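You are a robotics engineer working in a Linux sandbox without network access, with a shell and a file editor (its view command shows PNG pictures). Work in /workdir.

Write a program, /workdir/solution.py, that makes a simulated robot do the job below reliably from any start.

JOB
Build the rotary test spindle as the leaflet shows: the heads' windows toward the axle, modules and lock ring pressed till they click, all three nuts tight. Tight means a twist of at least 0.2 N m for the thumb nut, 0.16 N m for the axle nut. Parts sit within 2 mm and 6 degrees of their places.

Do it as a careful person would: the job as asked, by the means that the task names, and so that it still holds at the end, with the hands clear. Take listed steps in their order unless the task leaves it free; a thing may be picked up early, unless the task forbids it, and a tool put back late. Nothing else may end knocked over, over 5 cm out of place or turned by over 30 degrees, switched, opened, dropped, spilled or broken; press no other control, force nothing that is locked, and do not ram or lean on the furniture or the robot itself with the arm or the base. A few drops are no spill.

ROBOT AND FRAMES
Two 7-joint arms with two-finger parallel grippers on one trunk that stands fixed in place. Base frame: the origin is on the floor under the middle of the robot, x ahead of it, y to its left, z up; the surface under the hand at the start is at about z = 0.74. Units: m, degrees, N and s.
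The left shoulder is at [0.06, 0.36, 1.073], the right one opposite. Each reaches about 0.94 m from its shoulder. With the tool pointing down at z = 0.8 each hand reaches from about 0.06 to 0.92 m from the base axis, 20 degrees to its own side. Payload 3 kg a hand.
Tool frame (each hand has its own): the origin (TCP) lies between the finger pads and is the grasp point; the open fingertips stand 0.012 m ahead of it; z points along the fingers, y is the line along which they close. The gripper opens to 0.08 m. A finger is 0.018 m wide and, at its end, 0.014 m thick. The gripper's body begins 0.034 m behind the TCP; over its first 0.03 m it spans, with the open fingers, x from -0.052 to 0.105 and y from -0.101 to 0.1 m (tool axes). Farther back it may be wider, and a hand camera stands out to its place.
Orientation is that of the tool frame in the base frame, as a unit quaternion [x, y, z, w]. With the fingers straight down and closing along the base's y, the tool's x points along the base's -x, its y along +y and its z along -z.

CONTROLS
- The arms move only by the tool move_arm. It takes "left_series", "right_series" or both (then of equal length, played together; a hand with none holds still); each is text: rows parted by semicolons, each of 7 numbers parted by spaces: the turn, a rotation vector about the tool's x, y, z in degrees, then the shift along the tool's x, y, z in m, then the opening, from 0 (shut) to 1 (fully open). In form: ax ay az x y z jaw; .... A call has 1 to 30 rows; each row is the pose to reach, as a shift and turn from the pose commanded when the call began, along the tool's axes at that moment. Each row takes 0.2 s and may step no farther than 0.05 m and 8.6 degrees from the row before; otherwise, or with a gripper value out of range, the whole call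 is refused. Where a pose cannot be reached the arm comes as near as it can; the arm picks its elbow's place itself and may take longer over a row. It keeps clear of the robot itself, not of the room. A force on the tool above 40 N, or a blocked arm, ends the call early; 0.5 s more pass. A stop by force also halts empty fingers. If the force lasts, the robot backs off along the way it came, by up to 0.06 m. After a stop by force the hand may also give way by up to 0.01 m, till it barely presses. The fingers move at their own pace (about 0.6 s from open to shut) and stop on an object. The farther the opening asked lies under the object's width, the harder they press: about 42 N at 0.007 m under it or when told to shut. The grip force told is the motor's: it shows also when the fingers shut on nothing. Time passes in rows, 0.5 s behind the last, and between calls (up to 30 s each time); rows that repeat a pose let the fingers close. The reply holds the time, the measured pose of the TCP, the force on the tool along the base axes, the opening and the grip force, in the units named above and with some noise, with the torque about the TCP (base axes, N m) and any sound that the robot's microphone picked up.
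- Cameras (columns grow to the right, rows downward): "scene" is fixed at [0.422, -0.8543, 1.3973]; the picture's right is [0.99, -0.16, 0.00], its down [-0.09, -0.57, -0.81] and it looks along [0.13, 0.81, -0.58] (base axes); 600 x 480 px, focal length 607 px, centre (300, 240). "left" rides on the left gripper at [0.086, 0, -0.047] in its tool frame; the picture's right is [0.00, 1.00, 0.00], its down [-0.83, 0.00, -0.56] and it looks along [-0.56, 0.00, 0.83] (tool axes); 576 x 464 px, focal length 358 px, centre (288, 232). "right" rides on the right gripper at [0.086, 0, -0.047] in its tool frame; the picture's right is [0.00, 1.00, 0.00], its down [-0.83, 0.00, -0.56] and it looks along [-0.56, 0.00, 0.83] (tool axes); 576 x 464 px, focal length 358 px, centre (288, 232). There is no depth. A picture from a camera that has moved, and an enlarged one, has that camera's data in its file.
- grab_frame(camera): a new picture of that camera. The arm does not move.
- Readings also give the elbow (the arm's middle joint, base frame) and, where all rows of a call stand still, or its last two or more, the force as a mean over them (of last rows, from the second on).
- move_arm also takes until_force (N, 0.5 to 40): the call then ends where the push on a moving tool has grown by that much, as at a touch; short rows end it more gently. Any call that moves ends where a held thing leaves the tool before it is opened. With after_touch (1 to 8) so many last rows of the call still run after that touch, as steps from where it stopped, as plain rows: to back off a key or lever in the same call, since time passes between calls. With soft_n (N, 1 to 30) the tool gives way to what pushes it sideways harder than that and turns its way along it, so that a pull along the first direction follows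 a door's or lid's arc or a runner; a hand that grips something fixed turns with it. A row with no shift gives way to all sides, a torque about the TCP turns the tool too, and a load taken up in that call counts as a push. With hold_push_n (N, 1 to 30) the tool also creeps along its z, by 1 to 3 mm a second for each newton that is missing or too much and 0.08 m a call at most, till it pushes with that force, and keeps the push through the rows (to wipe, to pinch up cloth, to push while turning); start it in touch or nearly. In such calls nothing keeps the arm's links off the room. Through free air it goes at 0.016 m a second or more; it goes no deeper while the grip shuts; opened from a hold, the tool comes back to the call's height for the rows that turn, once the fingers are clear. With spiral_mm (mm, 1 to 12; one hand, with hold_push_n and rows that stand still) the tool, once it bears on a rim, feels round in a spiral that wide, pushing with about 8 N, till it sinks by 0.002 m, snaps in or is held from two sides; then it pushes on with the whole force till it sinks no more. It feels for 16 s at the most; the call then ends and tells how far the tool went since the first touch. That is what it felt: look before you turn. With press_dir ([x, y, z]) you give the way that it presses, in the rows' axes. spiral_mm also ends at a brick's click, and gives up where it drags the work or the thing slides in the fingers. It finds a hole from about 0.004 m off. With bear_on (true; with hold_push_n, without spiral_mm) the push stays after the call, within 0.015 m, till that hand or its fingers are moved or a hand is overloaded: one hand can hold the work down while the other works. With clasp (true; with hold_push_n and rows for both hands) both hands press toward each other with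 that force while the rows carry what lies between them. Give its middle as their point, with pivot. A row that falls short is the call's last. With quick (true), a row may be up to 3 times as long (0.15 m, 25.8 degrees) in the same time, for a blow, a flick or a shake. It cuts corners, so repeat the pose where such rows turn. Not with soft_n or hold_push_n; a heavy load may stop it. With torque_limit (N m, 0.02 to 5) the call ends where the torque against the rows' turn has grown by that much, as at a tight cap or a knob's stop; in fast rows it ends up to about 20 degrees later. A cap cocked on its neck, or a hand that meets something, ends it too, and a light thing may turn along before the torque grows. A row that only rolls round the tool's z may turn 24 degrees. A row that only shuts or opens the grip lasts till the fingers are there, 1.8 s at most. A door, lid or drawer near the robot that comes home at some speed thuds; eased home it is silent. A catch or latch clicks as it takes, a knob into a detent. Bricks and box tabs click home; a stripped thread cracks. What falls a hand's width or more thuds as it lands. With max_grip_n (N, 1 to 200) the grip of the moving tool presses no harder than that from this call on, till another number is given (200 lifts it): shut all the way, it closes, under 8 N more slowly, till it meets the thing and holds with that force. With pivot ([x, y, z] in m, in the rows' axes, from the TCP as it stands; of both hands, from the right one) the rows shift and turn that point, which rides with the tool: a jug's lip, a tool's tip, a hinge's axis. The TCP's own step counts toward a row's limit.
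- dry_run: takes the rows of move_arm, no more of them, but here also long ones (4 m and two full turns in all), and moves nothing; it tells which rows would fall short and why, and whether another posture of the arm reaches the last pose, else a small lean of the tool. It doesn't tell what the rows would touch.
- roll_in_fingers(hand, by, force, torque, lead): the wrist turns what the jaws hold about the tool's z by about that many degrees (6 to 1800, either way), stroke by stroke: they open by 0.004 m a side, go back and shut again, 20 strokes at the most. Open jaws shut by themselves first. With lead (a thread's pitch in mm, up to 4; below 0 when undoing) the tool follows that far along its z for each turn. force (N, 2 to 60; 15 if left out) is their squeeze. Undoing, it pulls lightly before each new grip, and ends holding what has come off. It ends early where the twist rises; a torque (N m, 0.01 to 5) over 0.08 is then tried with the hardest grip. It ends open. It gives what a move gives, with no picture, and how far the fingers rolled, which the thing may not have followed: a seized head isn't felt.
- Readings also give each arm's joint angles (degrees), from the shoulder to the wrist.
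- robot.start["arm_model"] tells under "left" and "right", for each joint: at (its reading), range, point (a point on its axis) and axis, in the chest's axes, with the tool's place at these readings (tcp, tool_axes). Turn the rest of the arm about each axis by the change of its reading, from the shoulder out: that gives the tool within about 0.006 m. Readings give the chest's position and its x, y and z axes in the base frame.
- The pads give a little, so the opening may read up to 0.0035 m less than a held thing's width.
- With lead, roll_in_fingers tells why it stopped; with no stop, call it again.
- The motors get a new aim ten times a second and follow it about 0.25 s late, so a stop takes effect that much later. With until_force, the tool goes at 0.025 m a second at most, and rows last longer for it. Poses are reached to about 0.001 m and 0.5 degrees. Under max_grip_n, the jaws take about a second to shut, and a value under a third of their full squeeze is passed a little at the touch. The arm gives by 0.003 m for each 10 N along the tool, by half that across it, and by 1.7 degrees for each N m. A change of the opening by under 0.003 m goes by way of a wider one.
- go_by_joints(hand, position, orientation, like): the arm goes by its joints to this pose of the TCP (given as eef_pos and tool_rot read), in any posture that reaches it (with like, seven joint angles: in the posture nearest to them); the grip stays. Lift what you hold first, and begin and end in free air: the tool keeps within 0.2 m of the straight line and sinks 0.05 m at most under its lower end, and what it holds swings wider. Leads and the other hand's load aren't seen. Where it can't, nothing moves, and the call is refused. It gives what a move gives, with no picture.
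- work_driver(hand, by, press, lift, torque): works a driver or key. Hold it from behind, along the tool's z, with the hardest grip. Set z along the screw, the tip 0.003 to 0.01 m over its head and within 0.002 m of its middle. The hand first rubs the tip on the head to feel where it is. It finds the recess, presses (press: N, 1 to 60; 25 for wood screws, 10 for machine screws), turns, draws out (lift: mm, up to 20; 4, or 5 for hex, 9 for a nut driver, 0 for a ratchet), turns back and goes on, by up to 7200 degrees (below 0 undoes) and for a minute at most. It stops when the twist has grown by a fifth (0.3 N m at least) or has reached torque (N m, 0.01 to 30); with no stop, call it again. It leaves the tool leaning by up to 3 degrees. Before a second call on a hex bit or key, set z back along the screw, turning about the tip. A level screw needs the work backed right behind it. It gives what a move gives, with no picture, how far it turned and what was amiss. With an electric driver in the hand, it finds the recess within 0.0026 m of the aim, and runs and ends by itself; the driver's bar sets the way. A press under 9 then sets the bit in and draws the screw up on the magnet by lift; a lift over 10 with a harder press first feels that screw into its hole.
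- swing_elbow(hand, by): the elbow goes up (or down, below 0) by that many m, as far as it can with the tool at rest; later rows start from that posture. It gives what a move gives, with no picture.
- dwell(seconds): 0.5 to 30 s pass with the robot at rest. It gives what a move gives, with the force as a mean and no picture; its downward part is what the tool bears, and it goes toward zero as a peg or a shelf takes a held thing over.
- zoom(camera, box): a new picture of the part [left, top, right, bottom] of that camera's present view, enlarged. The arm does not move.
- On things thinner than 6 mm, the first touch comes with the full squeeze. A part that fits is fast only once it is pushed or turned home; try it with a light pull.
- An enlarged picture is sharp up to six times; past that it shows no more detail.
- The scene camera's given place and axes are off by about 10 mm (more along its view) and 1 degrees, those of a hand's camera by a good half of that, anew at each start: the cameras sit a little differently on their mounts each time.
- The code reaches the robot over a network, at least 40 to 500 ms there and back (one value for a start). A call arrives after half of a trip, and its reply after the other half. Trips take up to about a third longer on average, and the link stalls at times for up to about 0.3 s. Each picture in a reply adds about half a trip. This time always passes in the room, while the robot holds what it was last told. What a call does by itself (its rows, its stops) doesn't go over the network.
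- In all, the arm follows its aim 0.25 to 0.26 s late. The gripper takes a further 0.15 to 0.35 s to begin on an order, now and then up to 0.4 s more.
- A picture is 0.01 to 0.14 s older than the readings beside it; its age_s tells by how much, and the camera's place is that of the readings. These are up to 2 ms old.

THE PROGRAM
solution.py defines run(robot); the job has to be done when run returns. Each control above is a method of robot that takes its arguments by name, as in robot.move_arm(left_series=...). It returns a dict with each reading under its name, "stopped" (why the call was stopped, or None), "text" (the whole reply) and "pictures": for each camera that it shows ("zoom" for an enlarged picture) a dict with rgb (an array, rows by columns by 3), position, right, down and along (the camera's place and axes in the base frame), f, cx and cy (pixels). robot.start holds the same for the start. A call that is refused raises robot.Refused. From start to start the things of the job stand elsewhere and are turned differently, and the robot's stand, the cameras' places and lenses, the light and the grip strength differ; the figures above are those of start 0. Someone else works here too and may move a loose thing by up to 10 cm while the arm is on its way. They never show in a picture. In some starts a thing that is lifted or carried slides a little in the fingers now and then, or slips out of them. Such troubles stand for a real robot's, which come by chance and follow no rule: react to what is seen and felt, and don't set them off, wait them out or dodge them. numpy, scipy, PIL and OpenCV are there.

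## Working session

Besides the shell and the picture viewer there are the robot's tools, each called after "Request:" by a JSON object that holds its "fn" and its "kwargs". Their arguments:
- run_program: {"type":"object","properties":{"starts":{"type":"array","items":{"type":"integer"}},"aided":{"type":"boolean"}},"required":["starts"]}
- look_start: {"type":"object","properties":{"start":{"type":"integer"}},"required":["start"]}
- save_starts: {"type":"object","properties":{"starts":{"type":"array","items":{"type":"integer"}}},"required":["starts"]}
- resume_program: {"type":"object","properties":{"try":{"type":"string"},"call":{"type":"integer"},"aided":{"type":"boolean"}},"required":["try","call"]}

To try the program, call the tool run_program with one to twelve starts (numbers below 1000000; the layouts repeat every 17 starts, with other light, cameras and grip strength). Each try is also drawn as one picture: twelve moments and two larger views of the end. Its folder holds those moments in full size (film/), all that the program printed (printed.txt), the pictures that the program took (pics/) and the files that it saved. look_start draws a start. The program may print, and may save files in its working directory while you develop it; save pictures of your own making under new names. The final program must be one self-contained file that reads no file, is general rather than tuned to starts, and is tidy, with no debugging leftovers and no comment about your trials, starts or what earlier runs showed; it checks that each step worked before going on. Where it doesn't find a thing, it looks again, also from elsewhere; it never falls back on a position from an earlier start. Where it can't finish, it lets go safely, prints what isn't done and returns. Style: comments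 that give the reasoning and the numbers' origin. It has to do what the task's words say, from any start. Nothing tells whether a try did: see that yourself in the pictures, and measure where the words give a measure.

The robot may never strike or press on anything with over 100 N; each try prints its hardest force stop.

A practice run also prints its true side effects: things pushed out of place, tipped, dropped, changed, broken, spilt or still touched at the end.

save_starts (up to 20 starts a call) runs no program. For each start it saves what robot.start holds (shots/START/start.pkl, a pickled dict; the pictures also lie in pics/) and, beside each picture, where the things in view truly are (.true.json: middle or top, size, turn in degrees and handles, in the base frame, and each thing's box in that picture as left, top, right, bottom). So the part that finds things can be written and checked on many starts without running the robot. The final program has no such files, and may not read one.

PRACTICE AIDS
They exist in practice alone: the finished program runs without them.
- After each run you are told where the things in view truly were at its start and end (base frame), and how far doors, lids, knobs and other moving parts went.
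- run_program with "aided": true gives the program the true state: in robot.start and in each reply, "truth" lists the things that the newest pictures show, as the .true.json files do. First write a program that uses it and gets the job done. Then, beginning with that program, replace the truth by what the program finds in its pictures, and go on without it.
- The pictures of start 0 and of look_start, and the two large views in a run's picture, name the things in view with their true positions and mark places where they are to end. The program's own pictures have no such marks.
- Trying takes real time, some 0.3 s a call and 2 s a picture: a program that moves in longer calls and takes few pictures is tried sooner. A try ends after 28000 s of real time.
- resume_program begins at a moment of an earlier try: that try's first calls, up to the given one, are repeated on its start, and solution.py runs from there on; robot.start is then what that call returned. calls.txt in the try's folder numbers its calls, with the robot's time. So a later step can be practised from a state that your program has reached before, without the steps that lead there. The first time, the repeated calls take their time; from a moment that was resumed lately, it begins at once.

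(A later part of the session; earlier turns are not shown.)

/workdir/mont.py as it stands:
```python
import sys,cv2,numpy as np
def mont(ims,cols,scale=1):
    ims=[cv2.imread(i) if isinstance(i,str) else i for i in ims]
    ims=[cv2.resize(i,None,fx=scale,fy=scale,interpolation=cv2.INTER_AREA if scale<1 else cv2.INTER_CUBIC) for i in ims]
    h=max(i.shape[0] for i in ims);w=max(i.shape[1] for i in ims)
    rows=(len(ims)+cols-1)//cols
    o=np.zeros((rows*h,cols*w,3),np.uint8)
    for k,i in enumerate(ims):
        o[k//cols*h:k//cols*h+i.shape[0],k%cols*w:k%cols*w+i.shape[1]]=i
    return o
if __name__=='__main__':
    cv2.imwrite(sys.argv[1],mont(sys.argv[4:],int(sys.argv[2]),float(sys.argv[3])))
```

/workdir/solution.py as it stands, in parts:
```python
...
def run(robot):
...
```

Request:
{"fn": "run_program", "kwargs": {"starts": [1,18,35]}}

```text
start 1: the program ran to its end; ended at 81 s after 72 calls; force stops 0; side effects: none; picture: runs/004_start1/film.png
truly, at the start (base frame, m): head bracket middle [0.463, 0.154, 0.747], turned 172.0 degrees; read head middle [0.458, 0.223, 0.745], turned 29.0 degrees; ball bearing middle [0.657, -0.205, 0.748], turned 83.0 degrees; head bracket middle [0.807, 0.361, 0.747], turned 155.0 degrees; read head middle [0.766, 0.008, 0.745], turned 159.0 degrees; ball bearing middle [0.455, -0.013, 0.744], turned 72.0 degrees; bubble level middle [0.566, 0.18, 0.75], turned -171.0 degrees; bearing spacer middle [0.543, -0.107, 0.746], turned -78.0 degrees; spindle hub middle [0.456, 0.065, 0.757], turned 135.0 degrees; code disc middle [0.602, -0.366, 0.75], turned -114.0 degrees; thumb nut middle [0.59, 0.351, 0.751], turned 18.0 degrees; interface module middle [0.65, 0.242, 0.76], turned 16.0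 degrees; thumb nut middle [0.752, 0.113, 0.747], turned -60.0 degrees; interface module middle [0.368, 0.111, 0.756], turned -159.0 degrees; lock ring middle [0.532, -0.273, 0.749], turned -155.0 degrees; axle nut middle [0.622, -0.272, 0.753], turned 138.0 degrees
truly, at the end (base frame, m): head bracket middle [0.463, 0.154, 0.747], turned 172.0 degrees; read head middle [0.458, 0.223, 0.745], turned 29.0 degrees; ball bearing middle [0.657, -0.205, 0.748], turned 83.0 degrees; head bracket middle [0.807, 0.361, 0.747], turned 155.0 degrees; read head middle [0.766, 0.008, 0.745], turned 159.0 degrees; ball bearing middle [0.455, -0.013, 0.744], turned 72.0 degrees; bubble level middle [0.566, 0.18, 0.75], turned -171.0 degrees; bearing spacer middle [0.543, -0.107, 0.746], turned -78.0 degrees; spindle hub middle [0.456, 0.065, 0.757], turned 135.0 degrees; code disc middle [0.602, -0.366, 0.75], turned -114.0 degrees; thumb nut middle [0.59, 0.351, 0.751], turned 18.0 degrees; interface module middle [0.65, 0.242, 0.76], turned 16.0 degrees; thumb nut middle [0.752, 0.113, 0.747], turned -60.0 degrees; interface module middle [0.368, 0.111, 0.756], turned -159.0 degrees; lock ring middle [0.532, -0.273, 0.749], turned -155.0 degrees; axle nut middle [0.622, -0.272, 0.753], turned 138.0 degrees
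right [ 0.78  0.2  -0.77] [-0.12  0.1  -0.48] [0. 0. 0.] [] [110.0, -280.0]
right [0.39 0.25 0.63] [0.19 0.25 0.93] [-0.16  0.2  -0.05] [] [60.0, -330.0]
right [-0.46 -0.82  0.23] [-0.86 -0.72 -0.47] [-0.12 -0.4   0.1 ] [] [0.0, -360.0]
right [-0.22  0.5   0.25] [-0.02  0.4   0.05] [ 0.35  0.18 -0.27] [] [60.0, -330.0]
right [ 0.74 -1.    0.53] [ 0.84 -0.8   0.53] [-0.09  0.18  0.14] [] [100.0, -250.0]
right [-0.82  0.3  -0.55] [-0.62 -0.   -0.25] [ 0.1   0.   -0.06] [] [160.0, -200.0]
right [0.04 1.22 0.13] [ 0.14  0.82 -0.07] [-0.06 -0.25  0.23] [] [210.0, -170.0]
right [-0.01  0.05  0.33] [-0.21 -0.65 -0.67] [-0.2   0.16 -0.1 ] [] [160.0, -220.0]
right [-0.21 -0.6  -0.47] [-0.21 -0.8   0.43] [ 0.33 -0.06  0.16] [] [60.0, -270.0]
right [1.35 0.   0.52] [ 1.15 -0.5   0.02] [-0.35  0.07  0.1 ] [] [110.0, -280.0]
left [ 0.38 -0.6  -0.38] [ 0.08 -0.5  -0.87] [0.23 0.23 0.11] [] [280.0, -90.0]
left [-0.31 -0.55  0.03] [-0.21 -0.25 -0.27] [ 0.06 -0.41 -0.16] [] [220.0, -140.0]
left [-0.26  0.18  0.33] [-0.26  0.18  0.53] [-0.07  0.09  0.18] [] [170.0, -220.0]
left [ 0.28  0.4  -0.85] [0.28 0.3  0.25] [ 0.05  0.07 -0.1 ] [] [210.0, -150.0]
left [-0.36 -0.5  -0.87] [-0.06  0.3  -0.37] [-0.02  0.29 -0.11] [] [260.0, -100.0]
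left [-0.72 -0.6  -1.45] [-0.72 -0.8  -0.25] [ 0.01 -0.03  0.11] [] [320.0, -50.0]
left [ 1.44  1.02 -0.37] [ 1.04  0.02 -0.37] [-0.25  0.06 -0.1 ] [] [360.0, -10.0]
left [-1.51 -0.35  1.03] [-1.11 -0.35  0.53] [ 0.25 -0.26  0.05] [] [320.0, -60.0]
left [ 0.29  0.2  -0.87] [ 0.29  0.1  -0.77] [-0.33  0.18 -0.16] [] [270.0, -50.0]
left [-0.15  0.6   1.02] [-0.45  0.7   1.12] [ 0.35 -0.16 -0.1 ] [] [280.0, -120.0]
0.0801
0.04
0.0202
0.0001
88.20793986320496 29.95272207260132 26.66760492324829

start 18: the program ran to its end; ended at 89 s after 72 calls; force stops 0; side effects: none; picture: runs/004_start18/film.png
truly, at the start (base frame, m): head bracket middle [0.463, 0.154, 0.747], turned 172.0 degrees; read head middle [0.458, 0.223, 0.745], turned 29.0 degrees; ball bearing middle [0.657, -0.205, 0.748], turned 83.0 degrees; head bracket middle [0.807, 0.361, 0.747], turned 155.0 degrees; read head middle [0.766, 0.008, 0.745], turned 159.0 degrees; ball bearing middle [0.455, -0.013, 0.744], turned 72.0 degrees; bubble level middle [0.566, 0.18, 0.75], turned -171.0 degrees; bearing spacer middle [0.543, -0.107, 0.746], turned -78.0 degrees; spindle hub middle [0.456, 0.065, 0.757], turned 135.0 degrees; code disc middle [0.602, -0.366, 0.75], turned -114.0 degrees; thumb nut middle [0.59, 0.351, 0.751], turned 18.0 degrees; interface module middle [0.65, 0.242, 0.76], turned 16.0 degrees; thumb nut middle [0.752, 0.113, 0.747], turned -60.0 degrees; interface module middle [0.368, 0.111, 0.756], turned -159.0 degrees; lock ring middle [0.532, -0.273, 0.749], turned -155.0 degrees; axle nut middle [0.622, -0.272, 0.753], turned 138.0 degrees
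truly, at the end (base frame, m): head bracket middle [0.463, 0.154, 0.747], turned 172.0 degrees; read head middle [0.458, 0.223, 0.745], turned 29.0 degrees; ball bearing middle [0.657, -0.205, 0.748], turned 83.0 degrees; head bracket middle [0.807, 0.361, 0.747], turned 155.0 degrees; read head middle [0.766, 0.008, 0.745], turned 159.0 degrees; ball bearing middle [0.455, -0.013, 0.744], turned 72.0 degrees; bubble level middle [0.566, 0.18, 0.75], turned -171.0 degrees; bearing spacer middle [0.543, -0.107, 0.746], turned -78.0 degrees; spindle hub middle [0.456, 0.065, 0.757], turned 135.0 degrees; code disc middle [0.602, -0.366, 0.75], turned -114.0 degrees; thumb nut middle [0.59, 0.351, 0.751], turned 18.0 degrees; interface module middle [0.65, 0.242, 0.76], turned 16.0 degrees; thumb nut middle [0.752, 0.113, 0.747], turned -60.0 degrees; interface module middle [0.368, 0.111, 0.756], turned -159.0 degrees; lock ring middle [0.532, -0.273, 0.749], turned -155.0 degrees; axle nut middle [0.622, -0.272, 0.753], turned 138.0 degrees
right [ 1.98 -0.1  -0.28] [ 1.48  0.   -0.28] [0. 0. 0.] [] [110.0, -280.0]
right [-1.51 -0.05 -0.27] [-1.71  0.05  0.13] [ 0.15  0.06 -0.05] [] [60.0, -330.0]
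right [-0.26 -0.82 -0.07] [-0.06 -1.02 -0.07] [-0.25 -0.06  0.34] [] [0.0, -360.0]
right [-0.82  0.2   0.95] [-0.82  0.2   0.75] [ 0.19  0.12 -0.21] [] [60.0, -330.0]
right [ 0.24  0.8  -0.67] [ 0.24  1.   -0.67] [-0.14 -0.18 -0.09] [] [100.0, -250.0]
right [ 0.58 -0.5  -0.15] [ 0.68 -0.4   0.05] [-0.03  0.19 -0.17] [] [160.0, -200.0]
right [-0.46  0.02  0.73] [-0.16 -0.48  0.73] [-0.01  0.16  0.14] [] [210.0, -170.0]
right [ 0.39  0.65 -0.67] [ 0.59  0.45 -0.87] [ 0.09 -0.46  0.05] [] [160.0, -220.0]
right [0.39 0.1  0.23] [0.19 0.2  0.23] [-0.03  0.07  0.23] [] [60.0, -270.0]
right [-1.25 -0.2  -0.38] [-0.85 -1.2  -0.28] [0.   0.19 0.  ] [] [110.0, -280.0]
left [-1.82  3.7   0.52] [-1.82  3.6   0.62] [0. 0. 0.] [] [280.0, -90.0]
left [ 0.09 -0.45 -1.37] [ 0.09 -0.45 -1.37] [0.35 0.21 0.05] [] [220.0, -140.0]
left [-0.36 -1.12  0.83] [-0.26 -1.32  0.63] [-0.09 -0.07 -0.14] [] [170.0, -220.0]
left [0.88 0.7  0.05] [ 0.78  0.4  -0.25] [-0.1   0.    0.06] [] [210.0, -150.0]
left [-1.36 -1.1   1.03] [-1.26 -0.6   0.83] [0.05 0.07 0.22] [] [260.0, -100.0]
left [-0.12  1.1  -0.85] [-0.32  0.8  -0.65] [-0.28 -0.11 -0.27] [] [320.0, -50.0]
left [ 0.84  0.42 -0.87] [ 1.04  0.82 -0.97] [ 0.13  0.34 -0.02] [] [360.0, -10.0]
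left [-0.61 -0.45  1.23] [-0.61 -0.55  1.13] [ 0.2  -0.16  0.16] [] [320.0, -60.0]
left [ 0.29  0.3  -0.77] [ 0.49  0.5  -0.87] [-0.24 -0.06  0.08] [] [270.0, -50.0]
left [ 0.25 -3.6  -0.88] [ 0.25 -3.2  -0.78] [ 0.13  0.07 -0.34] [] [280.0, -120.0]
0.0802
0.04
0.0202
0.0
90.7662103176117 32.91281819343567 26.30257749557495

start 35: the program ran to its end; ended at 81 s after 72 calls; force stops 0; side effects: none; picture: runs/004_start35/film.png
truly, at the start (base frame, m): head bracket middle [0.463, 0.154, 0.747], turned 172.0 degrees; read head middle [0.458, 0.223, 0.745], turned 29.0 degrees; ball bearing middle [0.657, -0.205, 0.748], turned 83.0 degrees; head bracket middle [0.807, 0.361, 0.747], turned 155.0 degrees; read head middle [0.766, 0.008, 0.745], turned 159.0 degrees; ball bearing middle [0.455, -0.013, 0.744], turned 72.0 degrees; bubble level middle [0.566, 0.18, 0.75], turned -171.0 degrees; bearing spacer middle [0.543, -0.107, 0.746], turned -78.0 degrees; spindle hub middle [0.456, 0.065, 0.757], turned 135.0 degrees; code disc middle [0.602, -0.366, 0.75], turned -114.0 degrees; thumb nut middle [0.59, 0.351, 0.751], turned 18.0 degrees; interface module middle [0.65, 0.242, 0.76], turned 16.0 degrees; thumb nut middle [0.752, 0.113, 0.747], turned -60.0 degrees; interface module middle [0.368, 0.111, 0.756], turned -159.0 degrees; lock ring middle [0.532, -0.273, 0.749], turned -155.0 degrees; axle nut middle [0.622, -0.272, 0.753], turned 138.0 degrees
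truly, at the end (base frame, m): head bracket middle [0.463, 0.154, 0.747], turned 172.0 degrees; read head middle [0.458, 0.223, 0.745], turned 29.0 degrees; ball bearing middle [0.657, -0.205, 0.748], turned 83.0 degrees; head bracket middle [0.807, 0.361, 0.747], turned 155.0 degrees; read head middle [0.766, 0.008, 0.745], turned 159.0 degrees; ball bearing middle [0.455, -0.013, 0.744], turned 72.0 degrees; bubble level middle [0.566, 0.18, 0.75], turned -171.0 degrees; bearing spacer middle [0.543, -0.107, 0.746], turned -78.0 degrees; spindle hub middle [0.456, 0.065, 0.757], turned 135.0 degrees; code disc middle [0.602, -0.366, 0.75], turned -114.0 degrees; thumb nut middle [0.59, 0.351, 0.751], turned 18.0 degrees; interface module middle [0.65, 0.242, 0.76], turned 16.0 degrees; thumb nut middle [0.752, 0.113, 0.747], turned -60.0 degrees; interface module middle [0.368, 0.111, 0.756], turned -159.0 degrees; lock ring middle [0.532, -0.273, 0.749], turned -155.0 degrees; axle nut middle [0.622, -0.272, 0.753], turned 138.0 degrees
right [ 1.38 -0.6   1.02] [ 1.38 -0.6   0.82] [0. 0. 0.] [] [80.0, -280.0]
right [-1.61  1.05 -0.07] [-1.51  0.85 -0.07] [ 0.1  -0.05 -0.05] [] [60.0, -330.0]
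right [ 0.24 -0.22 -0.27] [ 0.24 -0.52 -0.47] [0.   0.   0.02] [] [0.0, -360.0]
right [-0.52 -0.4   0.45] [-0.52 -0.3   0.35] [ 0.   -0.05  0.04] [] [60.0, -330.0]
right [-0.26  0.3  -0.37] [-0.26  0.3  -0.47] [-0.16 -0.04 -0.2 ] [] [100.0, -250.0]
right [-0.12 -0.    0.55] [ 0.18 -0.1   0.55] [0.07 0.16 0.34] [] [160.0, -200.0]
right [0.14 0.52 0.23] [0.34 0.32 0.13] [-0.09  0.07 -0.18] [] [210.0, -170.0]
right [-0.01 -0.85 -0.47] [-0.11 -0.45 -0.27] [ 0.05 -0.1   0.05] [] [170.0, -220.0]
right [ 0.59 -1.2   0.13] [ 0.59 -0.9   0.23] [0.11 0.05 0.01] [] [60.0, -270.0]
right [0.05 0.2  1.32] [0.45 0.5  0.82] [ 0.    0.19 -0.11] [] [110.0, -280.0]
left [ 0.68  0.8  -1.87] [ 0.48  0.6  -1.77] [0.23 0.11 0.11] [] [280.0, -90.0]
left [-1.01  0.25  0.53] [-0.91  0.25  0.83] [-0.15 -0.06  0.1 ] [] [220.0, -170.0]
left [ 0.64 -0.42  0.33] [ 0.64 -0.02  0.23] [ 0.25  0.06 -0.23] [] [170.0, -220.0]
left [-0.22 -0.5  -0.85] [-0.22 -0.5  -0.85] [-0.16 -0.11  0.1 ] [] [210.0, -150.0]
left [0.34 0.2  0.63] [ 0.54  0.8  -0.07] [-0.05  0.29 -0.22] [] [260.0, -100.0]
left [-0.72  0.3   0.15] [-0.82  0.1  -0.15] [ 0.15 -0.46  0.27] [] [330.0, -50.0]
left [-0.36 -0.68  0.43] [-0.26 -0.48  0.33] [-0.09  0.07 -0.18] [] [360.0, -10.0]
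left [0.89 0.25 0.13] [0.69 0.05 0.03] [0.1  0.05 0.31] [] [320.0, -70.0]
left [-0.01  0.9   0.43] [0.09 0.8  0.43] [ 0.14  0.07 -0.21] [] [270.0, -60.0]
left [ 0.05 -1.1   0.12] [-0.05 -0.7   0.32] [-0.22 -0.16 -0.12] [] [280.0, -120.0]
0.08
0.04
0.0202
0.0002
88.82669353485107 33.23626136779785 25.57510209083557
```

```bash
cd /workdir; ls runs runs/*start18
```

```text
runs:
002_start1
003_start1
004_start1
004_start18
004_start35

runs/004_start18:
D.pkl
calls.txt
film
film.png
pics
printed.txt
solution.py
```

```bash
cd /workdir; python3 - <<'E'
import pickle,numpy as np,cv2
from scipy.spatial.transform import Rotation as Rot
from mont import mont
np.set_printoptions(precision=3,suppress=True,linewidth=150)
for s in (1,18,35):
    D=pickle.load(open(f'runs/004_start{s}/D.pkl','rb'))
    for side in('right','left'):
        X=[]
        for d in D:
            if d['side']!=side: continue
            Rc=np.c_[d['right'],d['down'],d['along']]
            M=d['R'].T@Rc
            X.append(np.r_[d['R'].T@(d['position']-d['p'])*1e3,M[:,2],M[:,0],d['age_s']])
        X=np.array(X);print(s,side,X.mean(0).round(4).tolist(),X.std(0).round(4).tolist())
    if s==1: print([(d['f'],d['cx'],d['cy'],d['rgb'].shape) for d in D[:10]],D[0]['position'],D[0]['right'])
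D=pickle.load(open(f'runs/004_start18/D.pkl','rb'))
cv2.imwrite('v/a.jpg',mont([d['rgb'][...,::-1] for d in D[:4]+D[-5:]],3))
E
```

```text
1 right [86.0506, -0.0444, -47.0215, -0.5623, 0.0003, 0.8269, -0.001, 1.0, -0.0011, 0.0352] [0.2541, 0.3306, 0.1074, 0.0011, 0.0014, 0.0008, 0.0009, 0.0, 0.0015, 0.0063]
1 left [85.7298, -0.6473, -47.142, -0.5627, 0.0005, 0.8266, -0.0011, 1.0, -0.0013, 0.0373] [0.5398, 0.3922, 0.1281, 0.001, 0.001, 0.0007, 0.0008, 0.0, 0.0011, 0.0083]
[(537.3, 288.0, 232.0, (464, 576, 3)), (429.9, 288.0, 232.0, (464, 576, 3)), (429.9, 288.0, 232.0, (464, 576, 3)), (465.7, 288.0, 232.0, (464, 576, 3)), (429.9, 288.0, 232.0, (464, 576, 3)), (465.7, 288.0, 232.0, (464, 576, 3)), (429.9, 288.0, 232.0, (464, 576, 3)), (429.9, 288.0, 232.0, (464, 576, 3)), (716.6, 288.0, 232.0, (464, 576, 3)), (358.3, 288.0, 232.0, (464, 576, 3))] [0.469 0.03  0.958] [0.    1.    0.002]
18 right [85.5074, 0.327, -46.8115, -0.5624, -0.0002, 0.8268, -0.0008, 1.0, -0.0002, 0.1188] [0.3532, 0.3222, 0.1818, 0.0007, 0.001, 0.0005, 0.001, 0.0, 0.0009, 0.0067]
18 left [86.5397, 0.4938, -46.9137, -0.563, -0.0004, 0.8265, -0.0013, 1.0, -0.0004, 0.1197] [0.5722, 0.6633, 0.215, 0.0005, 0.0008, 0.0003, 0.0009, 0.0, 0.0007, 0.0092]
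35 right [85.6677, -0.2771, -46.8582, -0.5625, 0.0007, 0.8268, 0.0006, 1.0, -0.0004, 0.0904] [0.3797, 0.3419, 0.2204, 0.0008, 0.0006, 0.0005, 0.0008, 0.0, 0.001, 0.0052]
35 left [85.0794, 0.3433, -47.053, -0.5619, 0.0001, 0.8272, 0.0002, 1.0, 0.0, 0.0857] [0.5771, 0.7125, 0.1432, 0.0007, 0.0007, 0.0005, 0.0009, 0.0, 0.0006, 0.0086]
```

View /workdir/v/a.jpg

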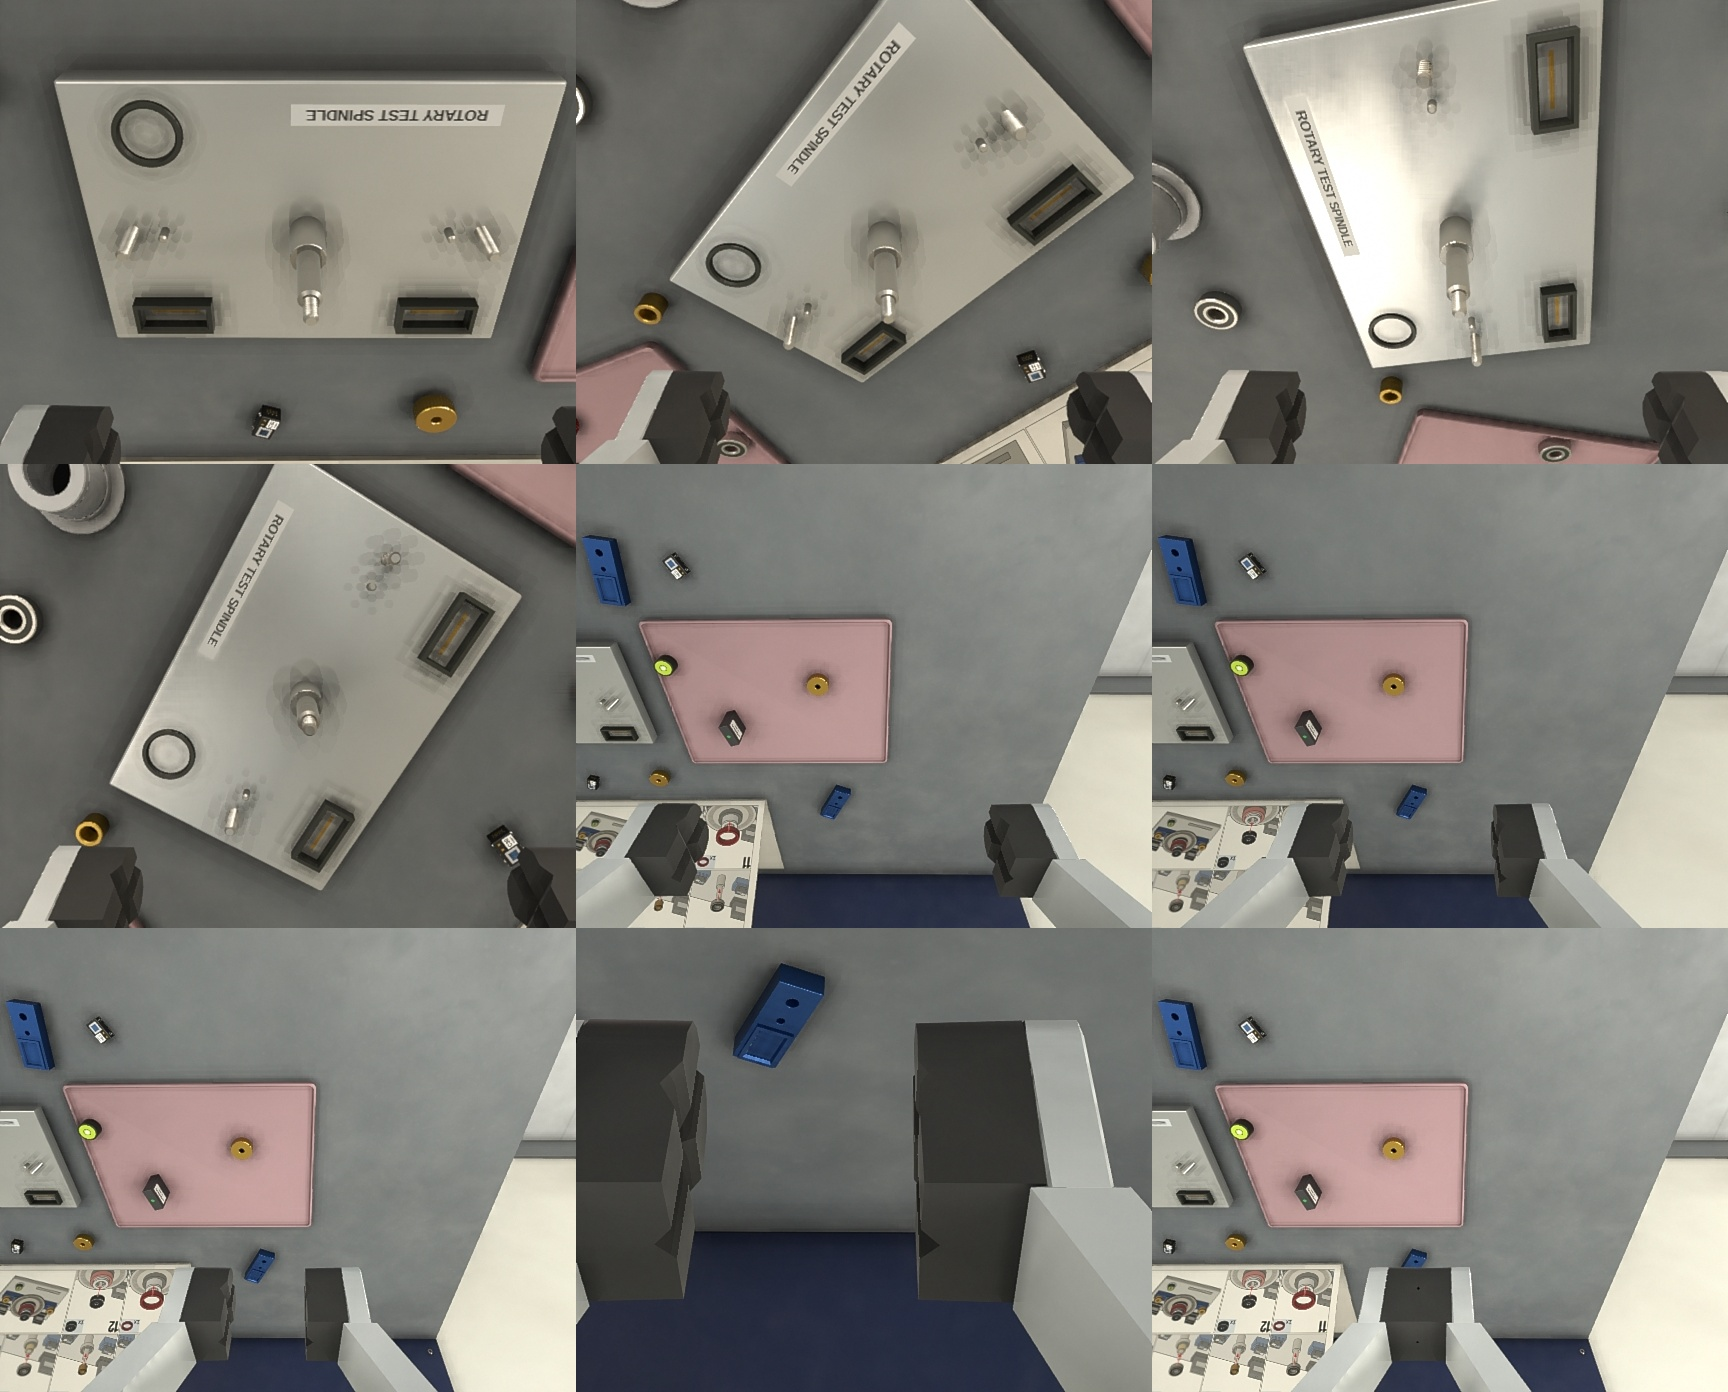

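```bash
cd /workdir; mkdir -p src; cat > src/a_geom.py <<'E'
import itertools

import cv2
import numpy as np
from scipy.spatial.transform import Rotation

MM = 1e-3
UP = np.array([0.0, 0.0, 1.0])


# ------------------------------------------------------------------------- frames

def frame(place=(0, 0, 0), turn=(0, 0, 0)):
    """A 4 x 4 pose from a place and a rotation vector in degrees."""
    pose = np.eye(4)
    pose[:3, :3] = cv2.Rodrigues(np.radians(np.asarray(turn, float)))[0]
    pose[:3, 3] = place
    return pose


def flat(place, yaw=0.0):
    return frame(place, (0, 0, yaw))


def inverse(pose):
    back = np.eye(4)
    back[:3, :3] = pose[:3, :3].T
    back[:3, 3] = -pose[:3, :3].T @ pose[:3, 3]
    return back


def apply(pose, points):
    return np.asarray(points, float) @ pose[:3, :3].T + pose[:3, 3]


def shifted(pose, by):
    return frame(by) @ pose


def at_height(pose, z):
    return shifted(pose, UP * (z - pose[2, 3]))


def turn_of(pose):
    return Rotation.from_matrix(pose[:3, :3]).as_rotvec(degrees=True)


def yaw_of(pose):
    """The heading, taken from the y axis so that it serves for parts and for the tool."""
    return np.degrees(np.arctan2(-pose[0, 1], pose[1, 1]))


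def tilt_of(pose):
    return np.degrees(np.arccos(np.clip(pose[2, 2], -1, 1)))


def wrap(angle, period=360.0):
    return (angle + period / 2) % period - period / 2


def length(vectors):
    return np.linalg.norm(vectors, axis=-1)


def unit(vectors):
    return vectors / np.maximum(length(vectors), 1e-12)[..., None]


def pointing_down(place, yaw=0.0, lean=0.0):
    """A tool pose. Yaw 0 has the camera on the robot's side; a lean swings the fingers away from it."""
    return flat(place, yaw) @ frame(turn=(0, 180 - lean, 0))
E
cat > dev/ba.py <<'E'
exec(open('/workdir/src/a_geom.py').read())
import pickle,sys
from scipy.optimize import least_squares
sys.path.insert(0,'/workdir')
from mont import mont
np.set_printoptions(precision=3,suppress=True,linewidth=170)
NOM=np.eye(4);NOM[:3,3]=[0.086,0,-0.047];a=np.arctan2(0.5626,0.8267)
NOM[:3,:3]=np.c_[[0,1,0],[-np.cos(a),0,-np.sin(a)],[-np.sin(a),0,np.cos(a)]]
def nomcam(d):
    T=np.eye(4);T[:3,:3]=Rotation.from_matrix(np.c_[d['right'],d['down'],d['along']]).as_matrix();T[:3,3]=d['position'];return T
def proj(d,T,P):
    c=apply(inverse(T),P);return c[...,:2]/c[...,2:]*d['f']+[d['cx']-.5,d['cy']-.5]
def rect(d,T,F,x0,x1,y0,y1,res):
    X,Y=np.meshgrid(np.arange(x0,x1,res),np.arange(y0,y1,res),indexing='ij')
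    q=proj(d,T,apply(F,np.stack([X,Y,0*X],-1)*MM)).astype(np.float32)
    return cv2.remap(d['rgb'],q[...,0],q[...,1],cv2.INTER_CUBIC)
E
cat > dev/t1.py <<'E'
exec(open('/workdir/dev/ba.py').read())
for s in (1,18,35):
    D=pickle.load(open(f'runs/004_start{s}/D.pkl','rb'))
    for side in('right','left'):
        X=np.array([((nomcam(d)@inverse(NOM))[:3,3]-d['p'])*1e3 for d in D if d['side']==side])
        print(s,side,X.mean(0),X.std(0))
import json
d=json.load(open('runs/003_start1/pics/002_right.json'));d['rgb']=cv2.imread('runs/003_start1/pics/002_right.png')
cv2.imwrite('v/a.png',rect(d,nomcam(d),flat([0.61,0.03,0.752]),-80,80,-110,110,0.2))
E
python3 dev/t1.py
```

```text
1 right [-0.315  0.055 -0.019] [0.132 0.239 0.122]
1 left [ 0.197 -0.899  0.129] [0.151 0.196 0.16 ]
18 right [ 0.553  0.445 -0.26 ] [0.131 0.22  0.12 ]
18 left [-0.863  0.632 -0.044] [0.137 0.16  0.133]
35 right [ 0.355 -0.404 -0.188] [0.205 0.229 0.168]
35 left [ 1.144  0.59  -0.064] [0.103 0.157 0.134]
```

View /workdir/v/a.png

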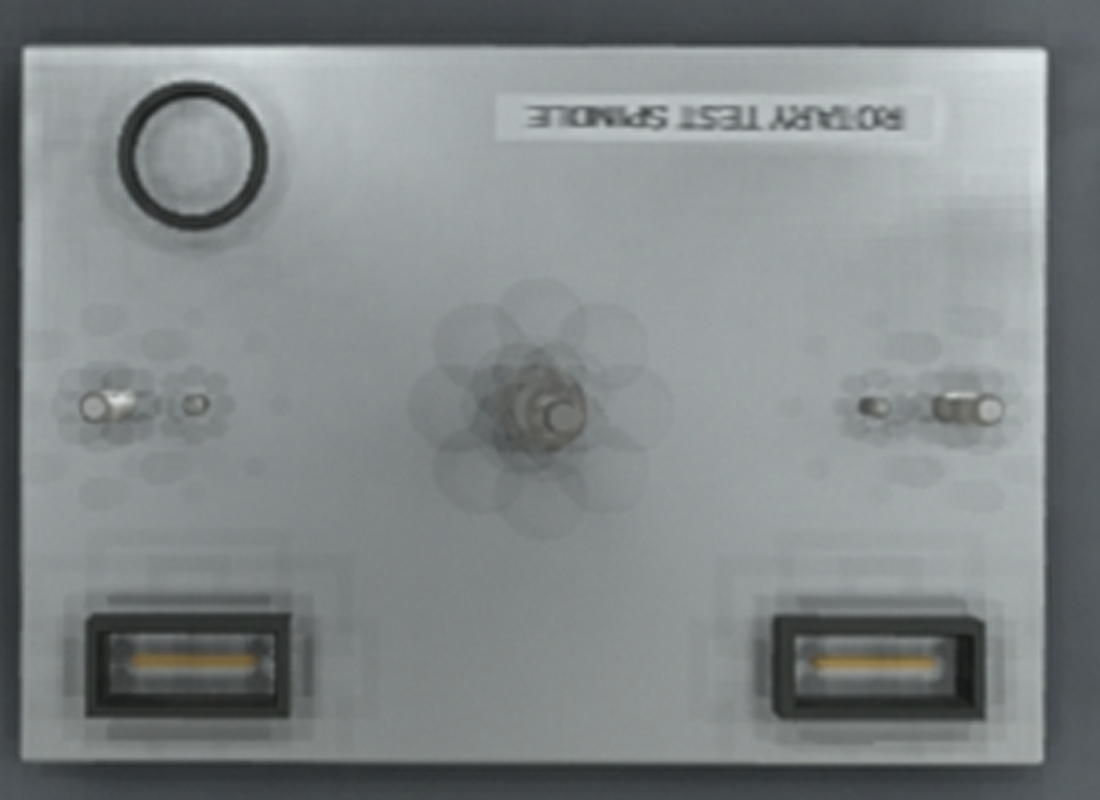

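```bash
cd /workdir; cat > src/b_fit.py <<'E'


# ------------------------------------------------------------------------- pictures

# The hand camera in the tool frame as the data sheet gives it; the true mount is measured in each run.
CAMERA = frame((0.086, 0, -0.047), (0, -34.24, 0)) @ flat((0, 0, 0), 90)


class View:
    """A hand camera's picture, with the pose of the tool that carried the camera."""

    def __init__(self, picture, mount):
        self.rgb = np.asarray(picture["rgb"], np.float32)
        self.smooth = cv2.GaussianBlur(self.rgb, (0, 0), 0.7)
        self.f = float(picture["f"])
        # The given centre counts from the picture's corner, array indices from a pixel's middle.
        self.centre = np.array([picture["cx"], picture["cy"]]) - 0.5
        self.size = np.array(self.rgb.shape[1::-1])
        told = frame(picture["position"])
        axes = np.column_stack([picture["right"], picture["down"], picture["along"]])
        told[:3, :3] = Rotation.from_matrix(axes).as_matrix()
        self.tool = told @ inverse(CAMERA)
        self.camera = self.tool @ mount
        self.hiding = []

    def pixels(self, seen):
        """Pixels of points in the camera's own frame."""
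        return seen[..., :2] / np.maximum(seen[..., 2:], 1e-3) * self.f + self.centre

    def project(self, points):
        return self.pixels(apply(inverse(self.camera), points))

    def on_plane(self, pixels, z):
        """Where the rays through these pixels meet the level plane at z."""
        slopes = (np.asarray(pixels, float) - self.centre) / self.f
        rays = slopes @ self.camera[:3, :2].T + self.camera[:3, 2]
        return self.camera[:3, 3] + rays * (z - self.camera[2, 3]) / np.minimum(rays[..., 2:], -1e-3)

    def shows(self, pixels, border=2.0):
        return np.all((pixels > border) & (pixels < self.size - 1 - border), axis=-1)

    def colours(self, pixels):
        """Colours at a grid (rows by columns by 2) of pixel places."""
        return cv2.remap(self.smooth, pixels.astype(np.float32), None, cv2.INTER_LINEAR,
                         borderMode=cv2.BORDER_REPLICATE)


# ------------------------------------------------------------------------- shapes

def circle(diameter, x=0.0, y=0.0, corners=60):
    """Outlines are in mm and run counter-clockwise."""
    angles = np.arange(corners) * 2 * np.pi / corners
    return np.column_stack([x + diameter / 2 * np.cos(angles), y + diameter / 2 * np.sin(angles)])


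def rectangle(long, wide, x=0.0, y=0.0):
    return np.array([[1, 1], [-1, 1], [-1, -1], [1, -1]]) * [long / 2, wide / 2] + [x, y]


def side_normals(outline):
    sides = unit(np.roll(outline, -1, axis=0) - outline)
    return np.column_stack([sides[:, 1], -sides[:, 0]])


def along_outline(outline):
    """Sample points and outward normals: a circle's own corners, or 14 on each straight side."""
    normals = side_normals(outline)
    if len(outline) > 8:
        return outline, unit(normals + np.roll(normals, 1, axis=0))
    shares = np.linspace(0.1, 0.9, 14)[None, :, None]
    points = outline[:, None] + shares * (np.roll(outline, -1, axis=0) - outline)[:, None]
    return points.reshape(-1, 2), np.repeat(normals, shares.size, axis=0)


def with_z(points, z):
    return np.column_stack([points, np.broadcast_to(z, len(points))]).astype(float)


class Prism:
    """A convex outline drawn out from one height to another (mm), perhaps with a hole through it."""

    def __init__(self, outline, low, high, hole=None):
        self.outline = outline[::max(1, len(outline) // 20)] * MM
        self.low, self.high = low * MM, high * MM
        self.sides = self.half_planes(self.outline)
        self.hole = None if hole is None else self.half_planes(hole * MM)

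    @staticmethod
    def half_planes(outline):
        normals = side_normals(outline)
        return normals, np.sum(normals * outline, axis=1)

    def hides(self, points, eye, grown):
        """Which sight lines from points to the eye (all in the prism's frame) pass through it."""
        normals, offsets = self.sides
        normals = np.vstack([with_z(normals, 0), UP, -UP])
        offsets = np.r_[offsets, self.high, -self.low] + grown
        rays = eye - points
        rate = rays @ normals.T
        rate[np.abs(rate) < 1e-12] = 1e-12
        crossing = (offsets - points @ normals.T) / rate
        enter = np.maximum(np.where(rate < 0, crossing, 0).max(axis=1), 0)
        leave = np.minimum(np.where(rate > 0, crossing, 1).min(axis=1), 1)
        hidden = enter < leave
        if self.hole is not None:
            normals, offsets = self.hole
            ends = [(points + share[:, None] * rays)[:, :2] @ normals.T < offsets - grown
                    for share in (enter, leave)]
            hidden &= ~np.all(ends, axis=(0, 2))
        return hidden

    def distance(self, points):
        """How far points are outside the farthest face; negative inside."""
        normals, offsets = self.sides
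        beside = (points[:, :2] @ normals.T - offsets).max(axis=1)
        return np.maximum(beside, np.maximum(points[:, 2] - self.high, self.low - points[:, 2]))


# How the colour changes on crossing an edge outward, as weights on red, green and blue.
ANY = (0, 0, 0)
DARK_INSIDE = (0.58, 0.58, 0.58)
LIGHT_INSIDE = (-0.58, -0.58, -0.58)

# An edge sample is a row of six vectors. Its second face is zero where the edge shows whenever
# the first face does; otherwise it is used only as an outline, with just one face toward the eye.
POINT, TANGENT, OUTWARD, FACE, SECOND_FACE, CHANGE = range(6)


def edge_samples(points, tangent, outward, face, second_face, change):
    columns = (points * MM, tangent, outward, face, second_face, change)
    return np.stack([np.broadcast_to(column, points.shape) for column in columns], axis=1).astype(float)


def marking(outline, z, change):
    """The border of a patch on a face that looks up."""
    points, normals = along_outline(outline)
    outward = with_z(normals, 0)
    return edge_samples(with_z(points, z), np.cross(UP, outward), outward, UP, 0, change)


def rim(outline, z, change, face=UP, hole=False):
    """Where a level face meets an upright wall, used where it stands against the background."""
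    points, normals = along_outline(outline)
    wall = with_z(-normals if hole else normals, 0)
    return edge_samples(with_z(points, z), np.cross(UP, wall), wall + face, face, wall, change)


def uprights(outline, low, high, change, count=6):
    """The upright lines of a wall, of which those at its left and right end show."""
    after = np.repeat(with_z(side_normals(outline), 0), count, axis=0)
    before = np.roll(after, count, axis=0)
    heights = np.tile(low + (high - low) * np.linspace(0.15, 0.85, count), len(outline))
    points = with_z(np.repeat(outline, count, axis=0), heights)
    return edge_samples(points, UP, before + after, before, after, change)


def silhouette(outline, low, high, change, hole=None):
    edges = [rim(outline, high, change), rim(outline, low, change, -UP), uprights(outline, low, high, change)]
    if hole is not None:
        edges += [rim(hole, high, change, UP, True), rim(hole, low, change, -UP, True)]
    return np.concatenate(edges)


class Shape:
    """What a thing shows (edges) and what it fills (prisms)."""

    def __init__(self, edges, prisms):
        self.edges = np.concatenate(edges)
        self.prisms = prisms

    def solids(self, pose):
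        return [(prism, pose) for prism in self.prisms]

    def visible(self, view, pose):
        """The edge samples that face the camera, lie in the picture and are not hidden."""
        eye = view.camera[:3, 3]
        sight = apply(inverse(pose), eye) - self.edges[:, POINT]
        first, second = (np.sum(sight * self.edges[:, k], axis=1) > 0 for k in (FACE, SECOND_FACE))
        edges = self.edges[first != second]
        edges = edges[view.shows(view.project(apply(pose, edges[:, POINT])), 4)]
        # Own prisms are shrunk, since the edges lie on them; others are grown to keep off their edges.
        for solids, grown in ((self.solids(pose), -0.3 * MM), (view.hiding, 0.8 * MM)):
            for prism, place in solids:
                back = inverse(place)
                edges = edges[~prism.hides(apply(back @ pose, edges[:, POINT]), apply(back, eye), grown)]
        return edges


# ------------------------------------------------------------------------- fitting shapes to pictures

class Match:
    """The picture's strongest fitting edge within `reach` pixels across each visible edge sample."""

    STEP = 0.5      # pixels between colour samples
    WEAKEST = 3.0   # grey levels a pixel; the grain stays under this

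    def __init__(self, view, shape, pose, reach):
        edges = shape.visible(view, pose)
        self.view, self.expected = view, len(edges)
        self.points, self.normals, self.found = np.zeros((0, 3)), np.zeros((0, 2)), np.zeros((0, 2))
        if not len(edges):
            return
        at, ahead, outside = (view.project(apply(pose, edges[:, POINT] + step))
                              for step in (0, 0.1 * MM * edges[:, TANGENT], 0.1 * MM * edges[:, OUTWARD]))
        tangents = unit(ahead - at)
        normals = tangents[:, ::-1] * [1, -1]
        normals *= np.where(np.sum(normals * (outside - at), axis=1) < 0, -1, 1)[:, None]
        count = int(reach / self.STEP) + 2
        steps = np.arange(-count, count + 1) * self.STEP
        line = at[:, None] + steps[None, :, None] * normals[:, None]
        colours = sum(view.colours(line + aside * tangents[:, None]) for aside in (-1.2, 0, 1.2)) / 3
        slope = (colours[:, 2:] - colours[:, :-2]) / (2 * self.STEP)
        change = edges[:, None, CHANGE]
        strength = np.where(change.any(axis=2), np.sum(slope * change, axis=2), length(slope))
        left, middle, right = strength[:, :-2], strength[:, 1:-1], strength[:, 2:]
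        steps = steps[2:-2]
        peaks = np.where((middle >= left) & (middle > right), middle, 0)
        best = np.arange(len(at)), np.argmax(peaks * np.exp(-(steps / reach) ** 2), axis=1)
        bend = np.minimum(left[best] - 2 * middle[best] + right[best], -1e-6)
        offset = steps[best[1]] + self.STEP * 0.5 * (left[best] - right[best]) / bend
        kept = peaks[best] > self.WEAKEST
        self.points, self.normals = edges[kept, POINT], normals[kept]
        self.found = (at + offset[:, None] * normals)[kept]

    def misses(self, pose, camera=None):
        """Pixels between the found edges and the shape at this pose."""
        camera = self.view.camera if camera is None else camera
        pixels = self.view.pixels(apply(inverse(camera) @ pose, self.points))
        return np.sum((pixels - self.found) * self.normals, axis=1)


def robust_step(misses, count, scale, spread=None):
    """The `count` small changes (mm, degrees) that best cancel `misses`, ignoring stray edges.

    `spread` is how large each change is expected to be; it steadies what the picture leaves open.
    """
    now = misses(np.zeros(count))
    slopes = np.column_stack([(misses(0.01 * step) - now) / 0.01 for step in np.eye(count)])
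    stiffness = np.diag(np.broadcast_to(scale / np.asarray(20.0 if spread is None else spread), count) ** 2)
    change = np.zeros(count)
    for width in (4 * scale, 2 * scale, scale, scale, scale):
        weights = 1 / (1 + ((now + slopes @ change) / width) ** 2) ** 2
        weighted = slopes.T * weights
        change = -np.linalg.solve(weighted @ slopes + stiffness, weighted @ now)
    return change


def nudge(change):
    """The small motion for three shifts in mm and three turns in degrees."""
    return frame(np.asarray(change[:3]) * MM, change[3:])
E
cat > dev/ba.py <<'E'
import pickle,sys,glob,json,time
for f in sorted(glob.glob('/workdir/src/[a-b]_*.py')): exec(open(f).read())
from scipy.optimize import least_squares
sys.path.insert(0,'/workdir')
from mont import mont
np.set_printoptions(precision=3,suppress=True,linewidth=170)
def rect(v,F,x0,x1,y0,y1,res):
    X,Y=np.meshgrid(np.arange(x0,x1,res),np.arange(y0,y1,res),indexing='ij')
    q=v.project(apply(F,np.stack([X,Y,0*X],-1)*MM)).astype(np.float32)
    return np.clip(cv2.remap(v.rgb,q[...,0],q[...,1],cv2.INTER_CUBIC),0,255).astype(np.uint8)[...,::-1].copy()
def draw(v,items,k=2,reach=None):
    im=cv2.resize(v.rgb.astype(np.uint8)[...,::-1],None,fx=k,fy=k,interpolation=cv2.INTER_CUBIC)
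    for shape,pose in items:
        e=shape.visible(v,pose)
        for q in v.project(apply(pose,e[:,POINT])): cv2.circle(im,tuple(int(x) for x in np.round(((q+.5)*k-.5)*16)),16,(255,0,255),-1,cv2.LINE_AA,4)
        if reach:
            for q in Match(v,shape,pose,reach).found: cv2.circle(im,tuple(int(x) for x in np.round(((q+.5)*k-.5)*16)),10,(0,255,0),-1,cv2.LINE_AA,4)
    return im
E
cat > dev/t2.py <<'E'
exec(open('/workdir/dev/ba.py').read())
from scipy.spatial import cKDTree
names='L W rx ry rd ri rh sx sy sl sw sil siw sh lx ly ll lw'.split()
g0=np.array([140,200,-49,-67,29,23,3,50,66,38.6,18.6,32.6,12.6,8,-57,36,85,9.])
def model(g):
    L,W,rx,ry,rd,ri,rh,sx,sy,sl,sw,sil,siw,sh,lx,ly,ll,lw=g
    E=[rim(rectangle(L,W),0,LIGHT_INSIDE),silhouette(circle(rd,rx,ry),0,rh,DARK_INSIDE,circle(ri,rx,ry))]
    P=[Prism(circle(rd,rx,ry),0,rh,circle(ri,rx,ry)),Prism(circle(18),0,66),Prism(circle(9,0,80),0,24),Prism(circle(9,0,-80),0,24)]
    for s in(1,-1):
        E.append(silhouette(rectangle(sw,sl,sx,s*sy),0,sh,DARK_INSIDE,rectangle(siw,sil,sx,s*sy)))
        P.append(Prism(rectangle(sw,sl,sx,s*sy),0,sh,rectangle(siw,sil,sx,s*sy)))
    return Shape(E,P)
S=model(g0);sets=[]
for s in (1,18,35):
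    D=pickle.load(open(f'runs/004_start{s}/D.pkl','rb'))
    for side in('right','left'):
        V=[View(d,CAMERA) for d in D if d['side']==side and d['tag']=='plate']
        mount=CAMERA;P=flat([0.61,0.03,0.752])
        for reach in (25,16,10,6,4,2,2):
            M=[Match(v,S,P,reach) for v in V]
            c=robust_step(lambda c:np.concatenate([m.misses(P@nudge(c[6:]),m.view.tool@mount@nudge(c[:6])) for m in M]),12,reach/3)
            mount=mount@nudge(c[:6]);P=P@nudge(c[6:])
            for v in V:v.camera=v.tool@mount
        print(s,side,(mount[:3,3]-CAMERA[:3,3])*1e3,turn_of(inverse(CAMERA)@mount),P[:3,3]*1e3,turn_of(P),np.array([np.median(abs(m.misses(P))) for m in M]))
        sets.append([V,mount,P])
g=g0.copy();ex=np.zeros(4)
for it in range(3):
    S=model(g);tree=cKDTree(S.edges[:,POINT])
    MS=[[Match(v,S,P,3) for v in V] for V,_,P in sets]
    ID=[[tree.query(m.points)[1] for m in M] for M in MS]
    def res(c):
        pts=model(g+c[:len(g)]).edges[:,POINT];e=c[len(g):len(g)+4];o=[]
        for k,(V,mount,P) in enumerate(sets):
            cc=c[len(g)+4+12*k:][:12];Pn=P@nudge(cc[6:]);mn=mount@nudge(cc[:6])
            for m,i in zip(MS[k],ID[k]):
                X=apply(inverse(m.view.tool@mn)@Pn,pts[i]);x=X[:,:2]/X[:,2:]
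                if EX: x=x*(1+e[0]/100+e[1]/100*(x**2).sum(1)[:,None])+e[2:]/358
                o.append(((x*m.view.f+m.view.centre-m.found)*m.normals).sum(1))
        return np.concatenate(o)
    EX=it==2
    c=robust_step(res,len(g)+4+12*len(sets),0.8)
    print(np.median(abs(res(c))),c[len(g):len(g)+4],dict(zip(names,(g+c[:len(g)]).round(2).tolist())))
    if EX: break
    g=g+c[:len(g)]
    for k,st in enumerate(sets):
        cc=c[len(g)+4+12*k:][:12];st[1]=st[1]@nudge(cc[:6]);st[2]=st[2]@nudge(cc[6:])
        for v in st[0]:v.camera=v.tool@st[1]
        if it==1: print((st[1][:3,3]-CAMERA[:3,3])*1e3,turn_of(inverse(CAMERA)@st[1]),st[2][:3,3]*1e3,turn_of(st[2]))
for V,mount,P in sets[:3]:
    o=[]
    for v in V:
        m=Match(v,S,P,3);o.append(robust_step(lambda c:m.misses(P@nudge([c[0],c[1],0,0,0,c[2]])),3,0.5))
    print(np.array(o).T)
cv2.imwrite('v/a.jpg',mont([draw(sets[2][0][i],[(S,sets[2][2])],1.5) for i in (0,1,3,6)],2))
E
python3 dev/t2.py
```

```text
1 right [1.49  4.807 2.95 ] [-0.366  0.019 -0.015] [609.973  31.098 755.407] [ 0.058 -0.014 -0.144] [0.501 0.553 0.445 0.452 0.456 0.596 0.401 0.349 0.842 0.513]
1 left [ 5.739  1.93  -3.495] [-0.114 -0.541 -0.479] [610.543  30.061 755.507] [ 0.093 -0.026 -0.066] [0.603 0.597 0.526 0.508 0.504 0.334 0.417 0.358 0.699 0.501]
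18 right [ 1.133 -7.762 -4.148] [-0.105 -0.149 -0.051] [610.865  31.288 755.456] [-0.029 -0.13  -0.038] [0.41  0.488 0.478 0.465 0.488 0.319 0.429 0.365 0.628 0.491]
18 left [ 0.77   6.127 -6.296] [-0.22  -0.421  0.116] [609.476  31.452 755.466] [ 0.018 -0.011 -0.055] [0.372 0.465 0.36  0.493 0.353 0.364 0.441 0.391 0.577 0.52 ]
35 right [  4.917  -4.451 -10.248] [0.423 0.09  0.203] [610.595  30.377 755.571] [-0.05   0.005  0.019] [0.34  0.557 0.513 0.467 0.534 0.366 0.357 0.386 0.631 0.543]
35 left [ 5.705  2.72  -9.786] [-0.078 -0.284  0.626] [611.348  31.42  755.444] [-0.077  0.169  0.067] [0.453 0.529 0.463 0.468 0.467 0.332 0.377 0.323 0.617 0.471]
0.21576142608111293 [-0. -0. -0. -0.] {'L': 139.44, 'W': 199.44, 'rx': -48.16, 'ry': -66.21, 'rd': 28.78, 'ri': 22.89, 'rh': 2.01, 'sx': 50.09, 'sy': 66.17, 'sl': 38.8, 'sw': 18.72, 'sil': 33.05, 'siw': 13.08, 'sh': 6.88, 'lx': -57.0, 'ly': 36.0, 'll': 85.0, 'lw': 9.0}
0.22060042162660243 [-0. -0. -0. -0.] {'L': 139.44, 'W': 199.44, 'rx': -48.17, 'ry': -66.18, 'rd': 28.78, 'ri': 22.9, 'rh': 2.03, 'sx': 50.08, 'sy': 66.17, 'sl': 38.81, 'sw': 18.73, 'sil': 33.1, 'siw': 13.12, 'sh': 6.86, 'lx': -57.0, 'ly': 36.0, 'll': 85.0, 'lw': 9.0}
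[0.891 4.294 3.789] [-0.419  0.133  0.083] [609.613  30.652 756.05 ] [ 0.173  0.13  -0.202]
[ 5.086  1.953 -2.412] [-0.168 -0.557 -0.533] [610.197  29.624 755.882] [ 0.116  0.145 -0.05 ]
[ 0.262 -7.923 -3.019] [-0.107 -0.106  0.033] [610.485  30.858 755.801] [ 0.067  0.102 -0.126]
[ 0.072  6.075 -5.113] [-0.267 -0.42   0.128] [609.103  31.058 755.849] [ 0.046  0.132 -0.096]
[ 4.281 -4.523 -9.122] [0.38  0.1   0.306] [610.213  29.922 755.907] [ 0.061  0.106 -0.082]
[ 5.104  2.747 -8.501] [-0.141 -0.303  0.746] [610.926  30.998 755.703] [-0.009  0.192 -0.061]
0.21770309428327378 [-0.722 -0.015 -0.036 -0.66 ] {'L': 140.47, 'W': 200.92, 'rx': -48.52, 'ry': -66.65, 'rd': 28.97, 'ri': 23.06, 'rh': 2.06, 'sx': 50.45, 'sy': 66.66, 'sl': 39.08, 'sw': 18.85, 'sil': 33.32, 'siw': 13.23, 'sh': 6.93, 'lx': -57.0, 'ly': 36.0, 'll': 85.0, 'lw': 9.0}
[[ 0.038  0.129 -0.022  0.116  0.062 -0.195 -0.017  0.02   0.134 -0.032]
 [-0.105 -0.056  0.027  0.199  0.121  0.353  0.085 -0.112 -0.14  -0.275]
 [ 0.007 -0.025  0.035 -0.011 -0.028 -0.06  -0.075 -0.002 -0.001 -0.002]]
[[ 0.121  0.038 -0.016 -0.045  0.105 -0.058 -0.013 -0.038  0.177  0.024]
 [-0.017  0.05   0.073  0.126 -0.009  0.105 -0.03  -0.046 -0.08  -0.115]
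 [ 0.001 -0.028 -0.001  0.002 -0.02  -0.02  -0.027  0.003 -0.006  0.035]]
[[ 0.133 -0.091 -0.059 -0.033  0.101 -0.063  0.012  0.148  0.08  -0.054]
 [-0.049 -0.153 -0.061  0.105  0.089  0.062 -0.227 -0.003  0.004  0.091]
 [ 0.005 -0.024  0.01   0.011  0.011 -0.018 -0.047 -0.008 -0.021 -0.017]]
```

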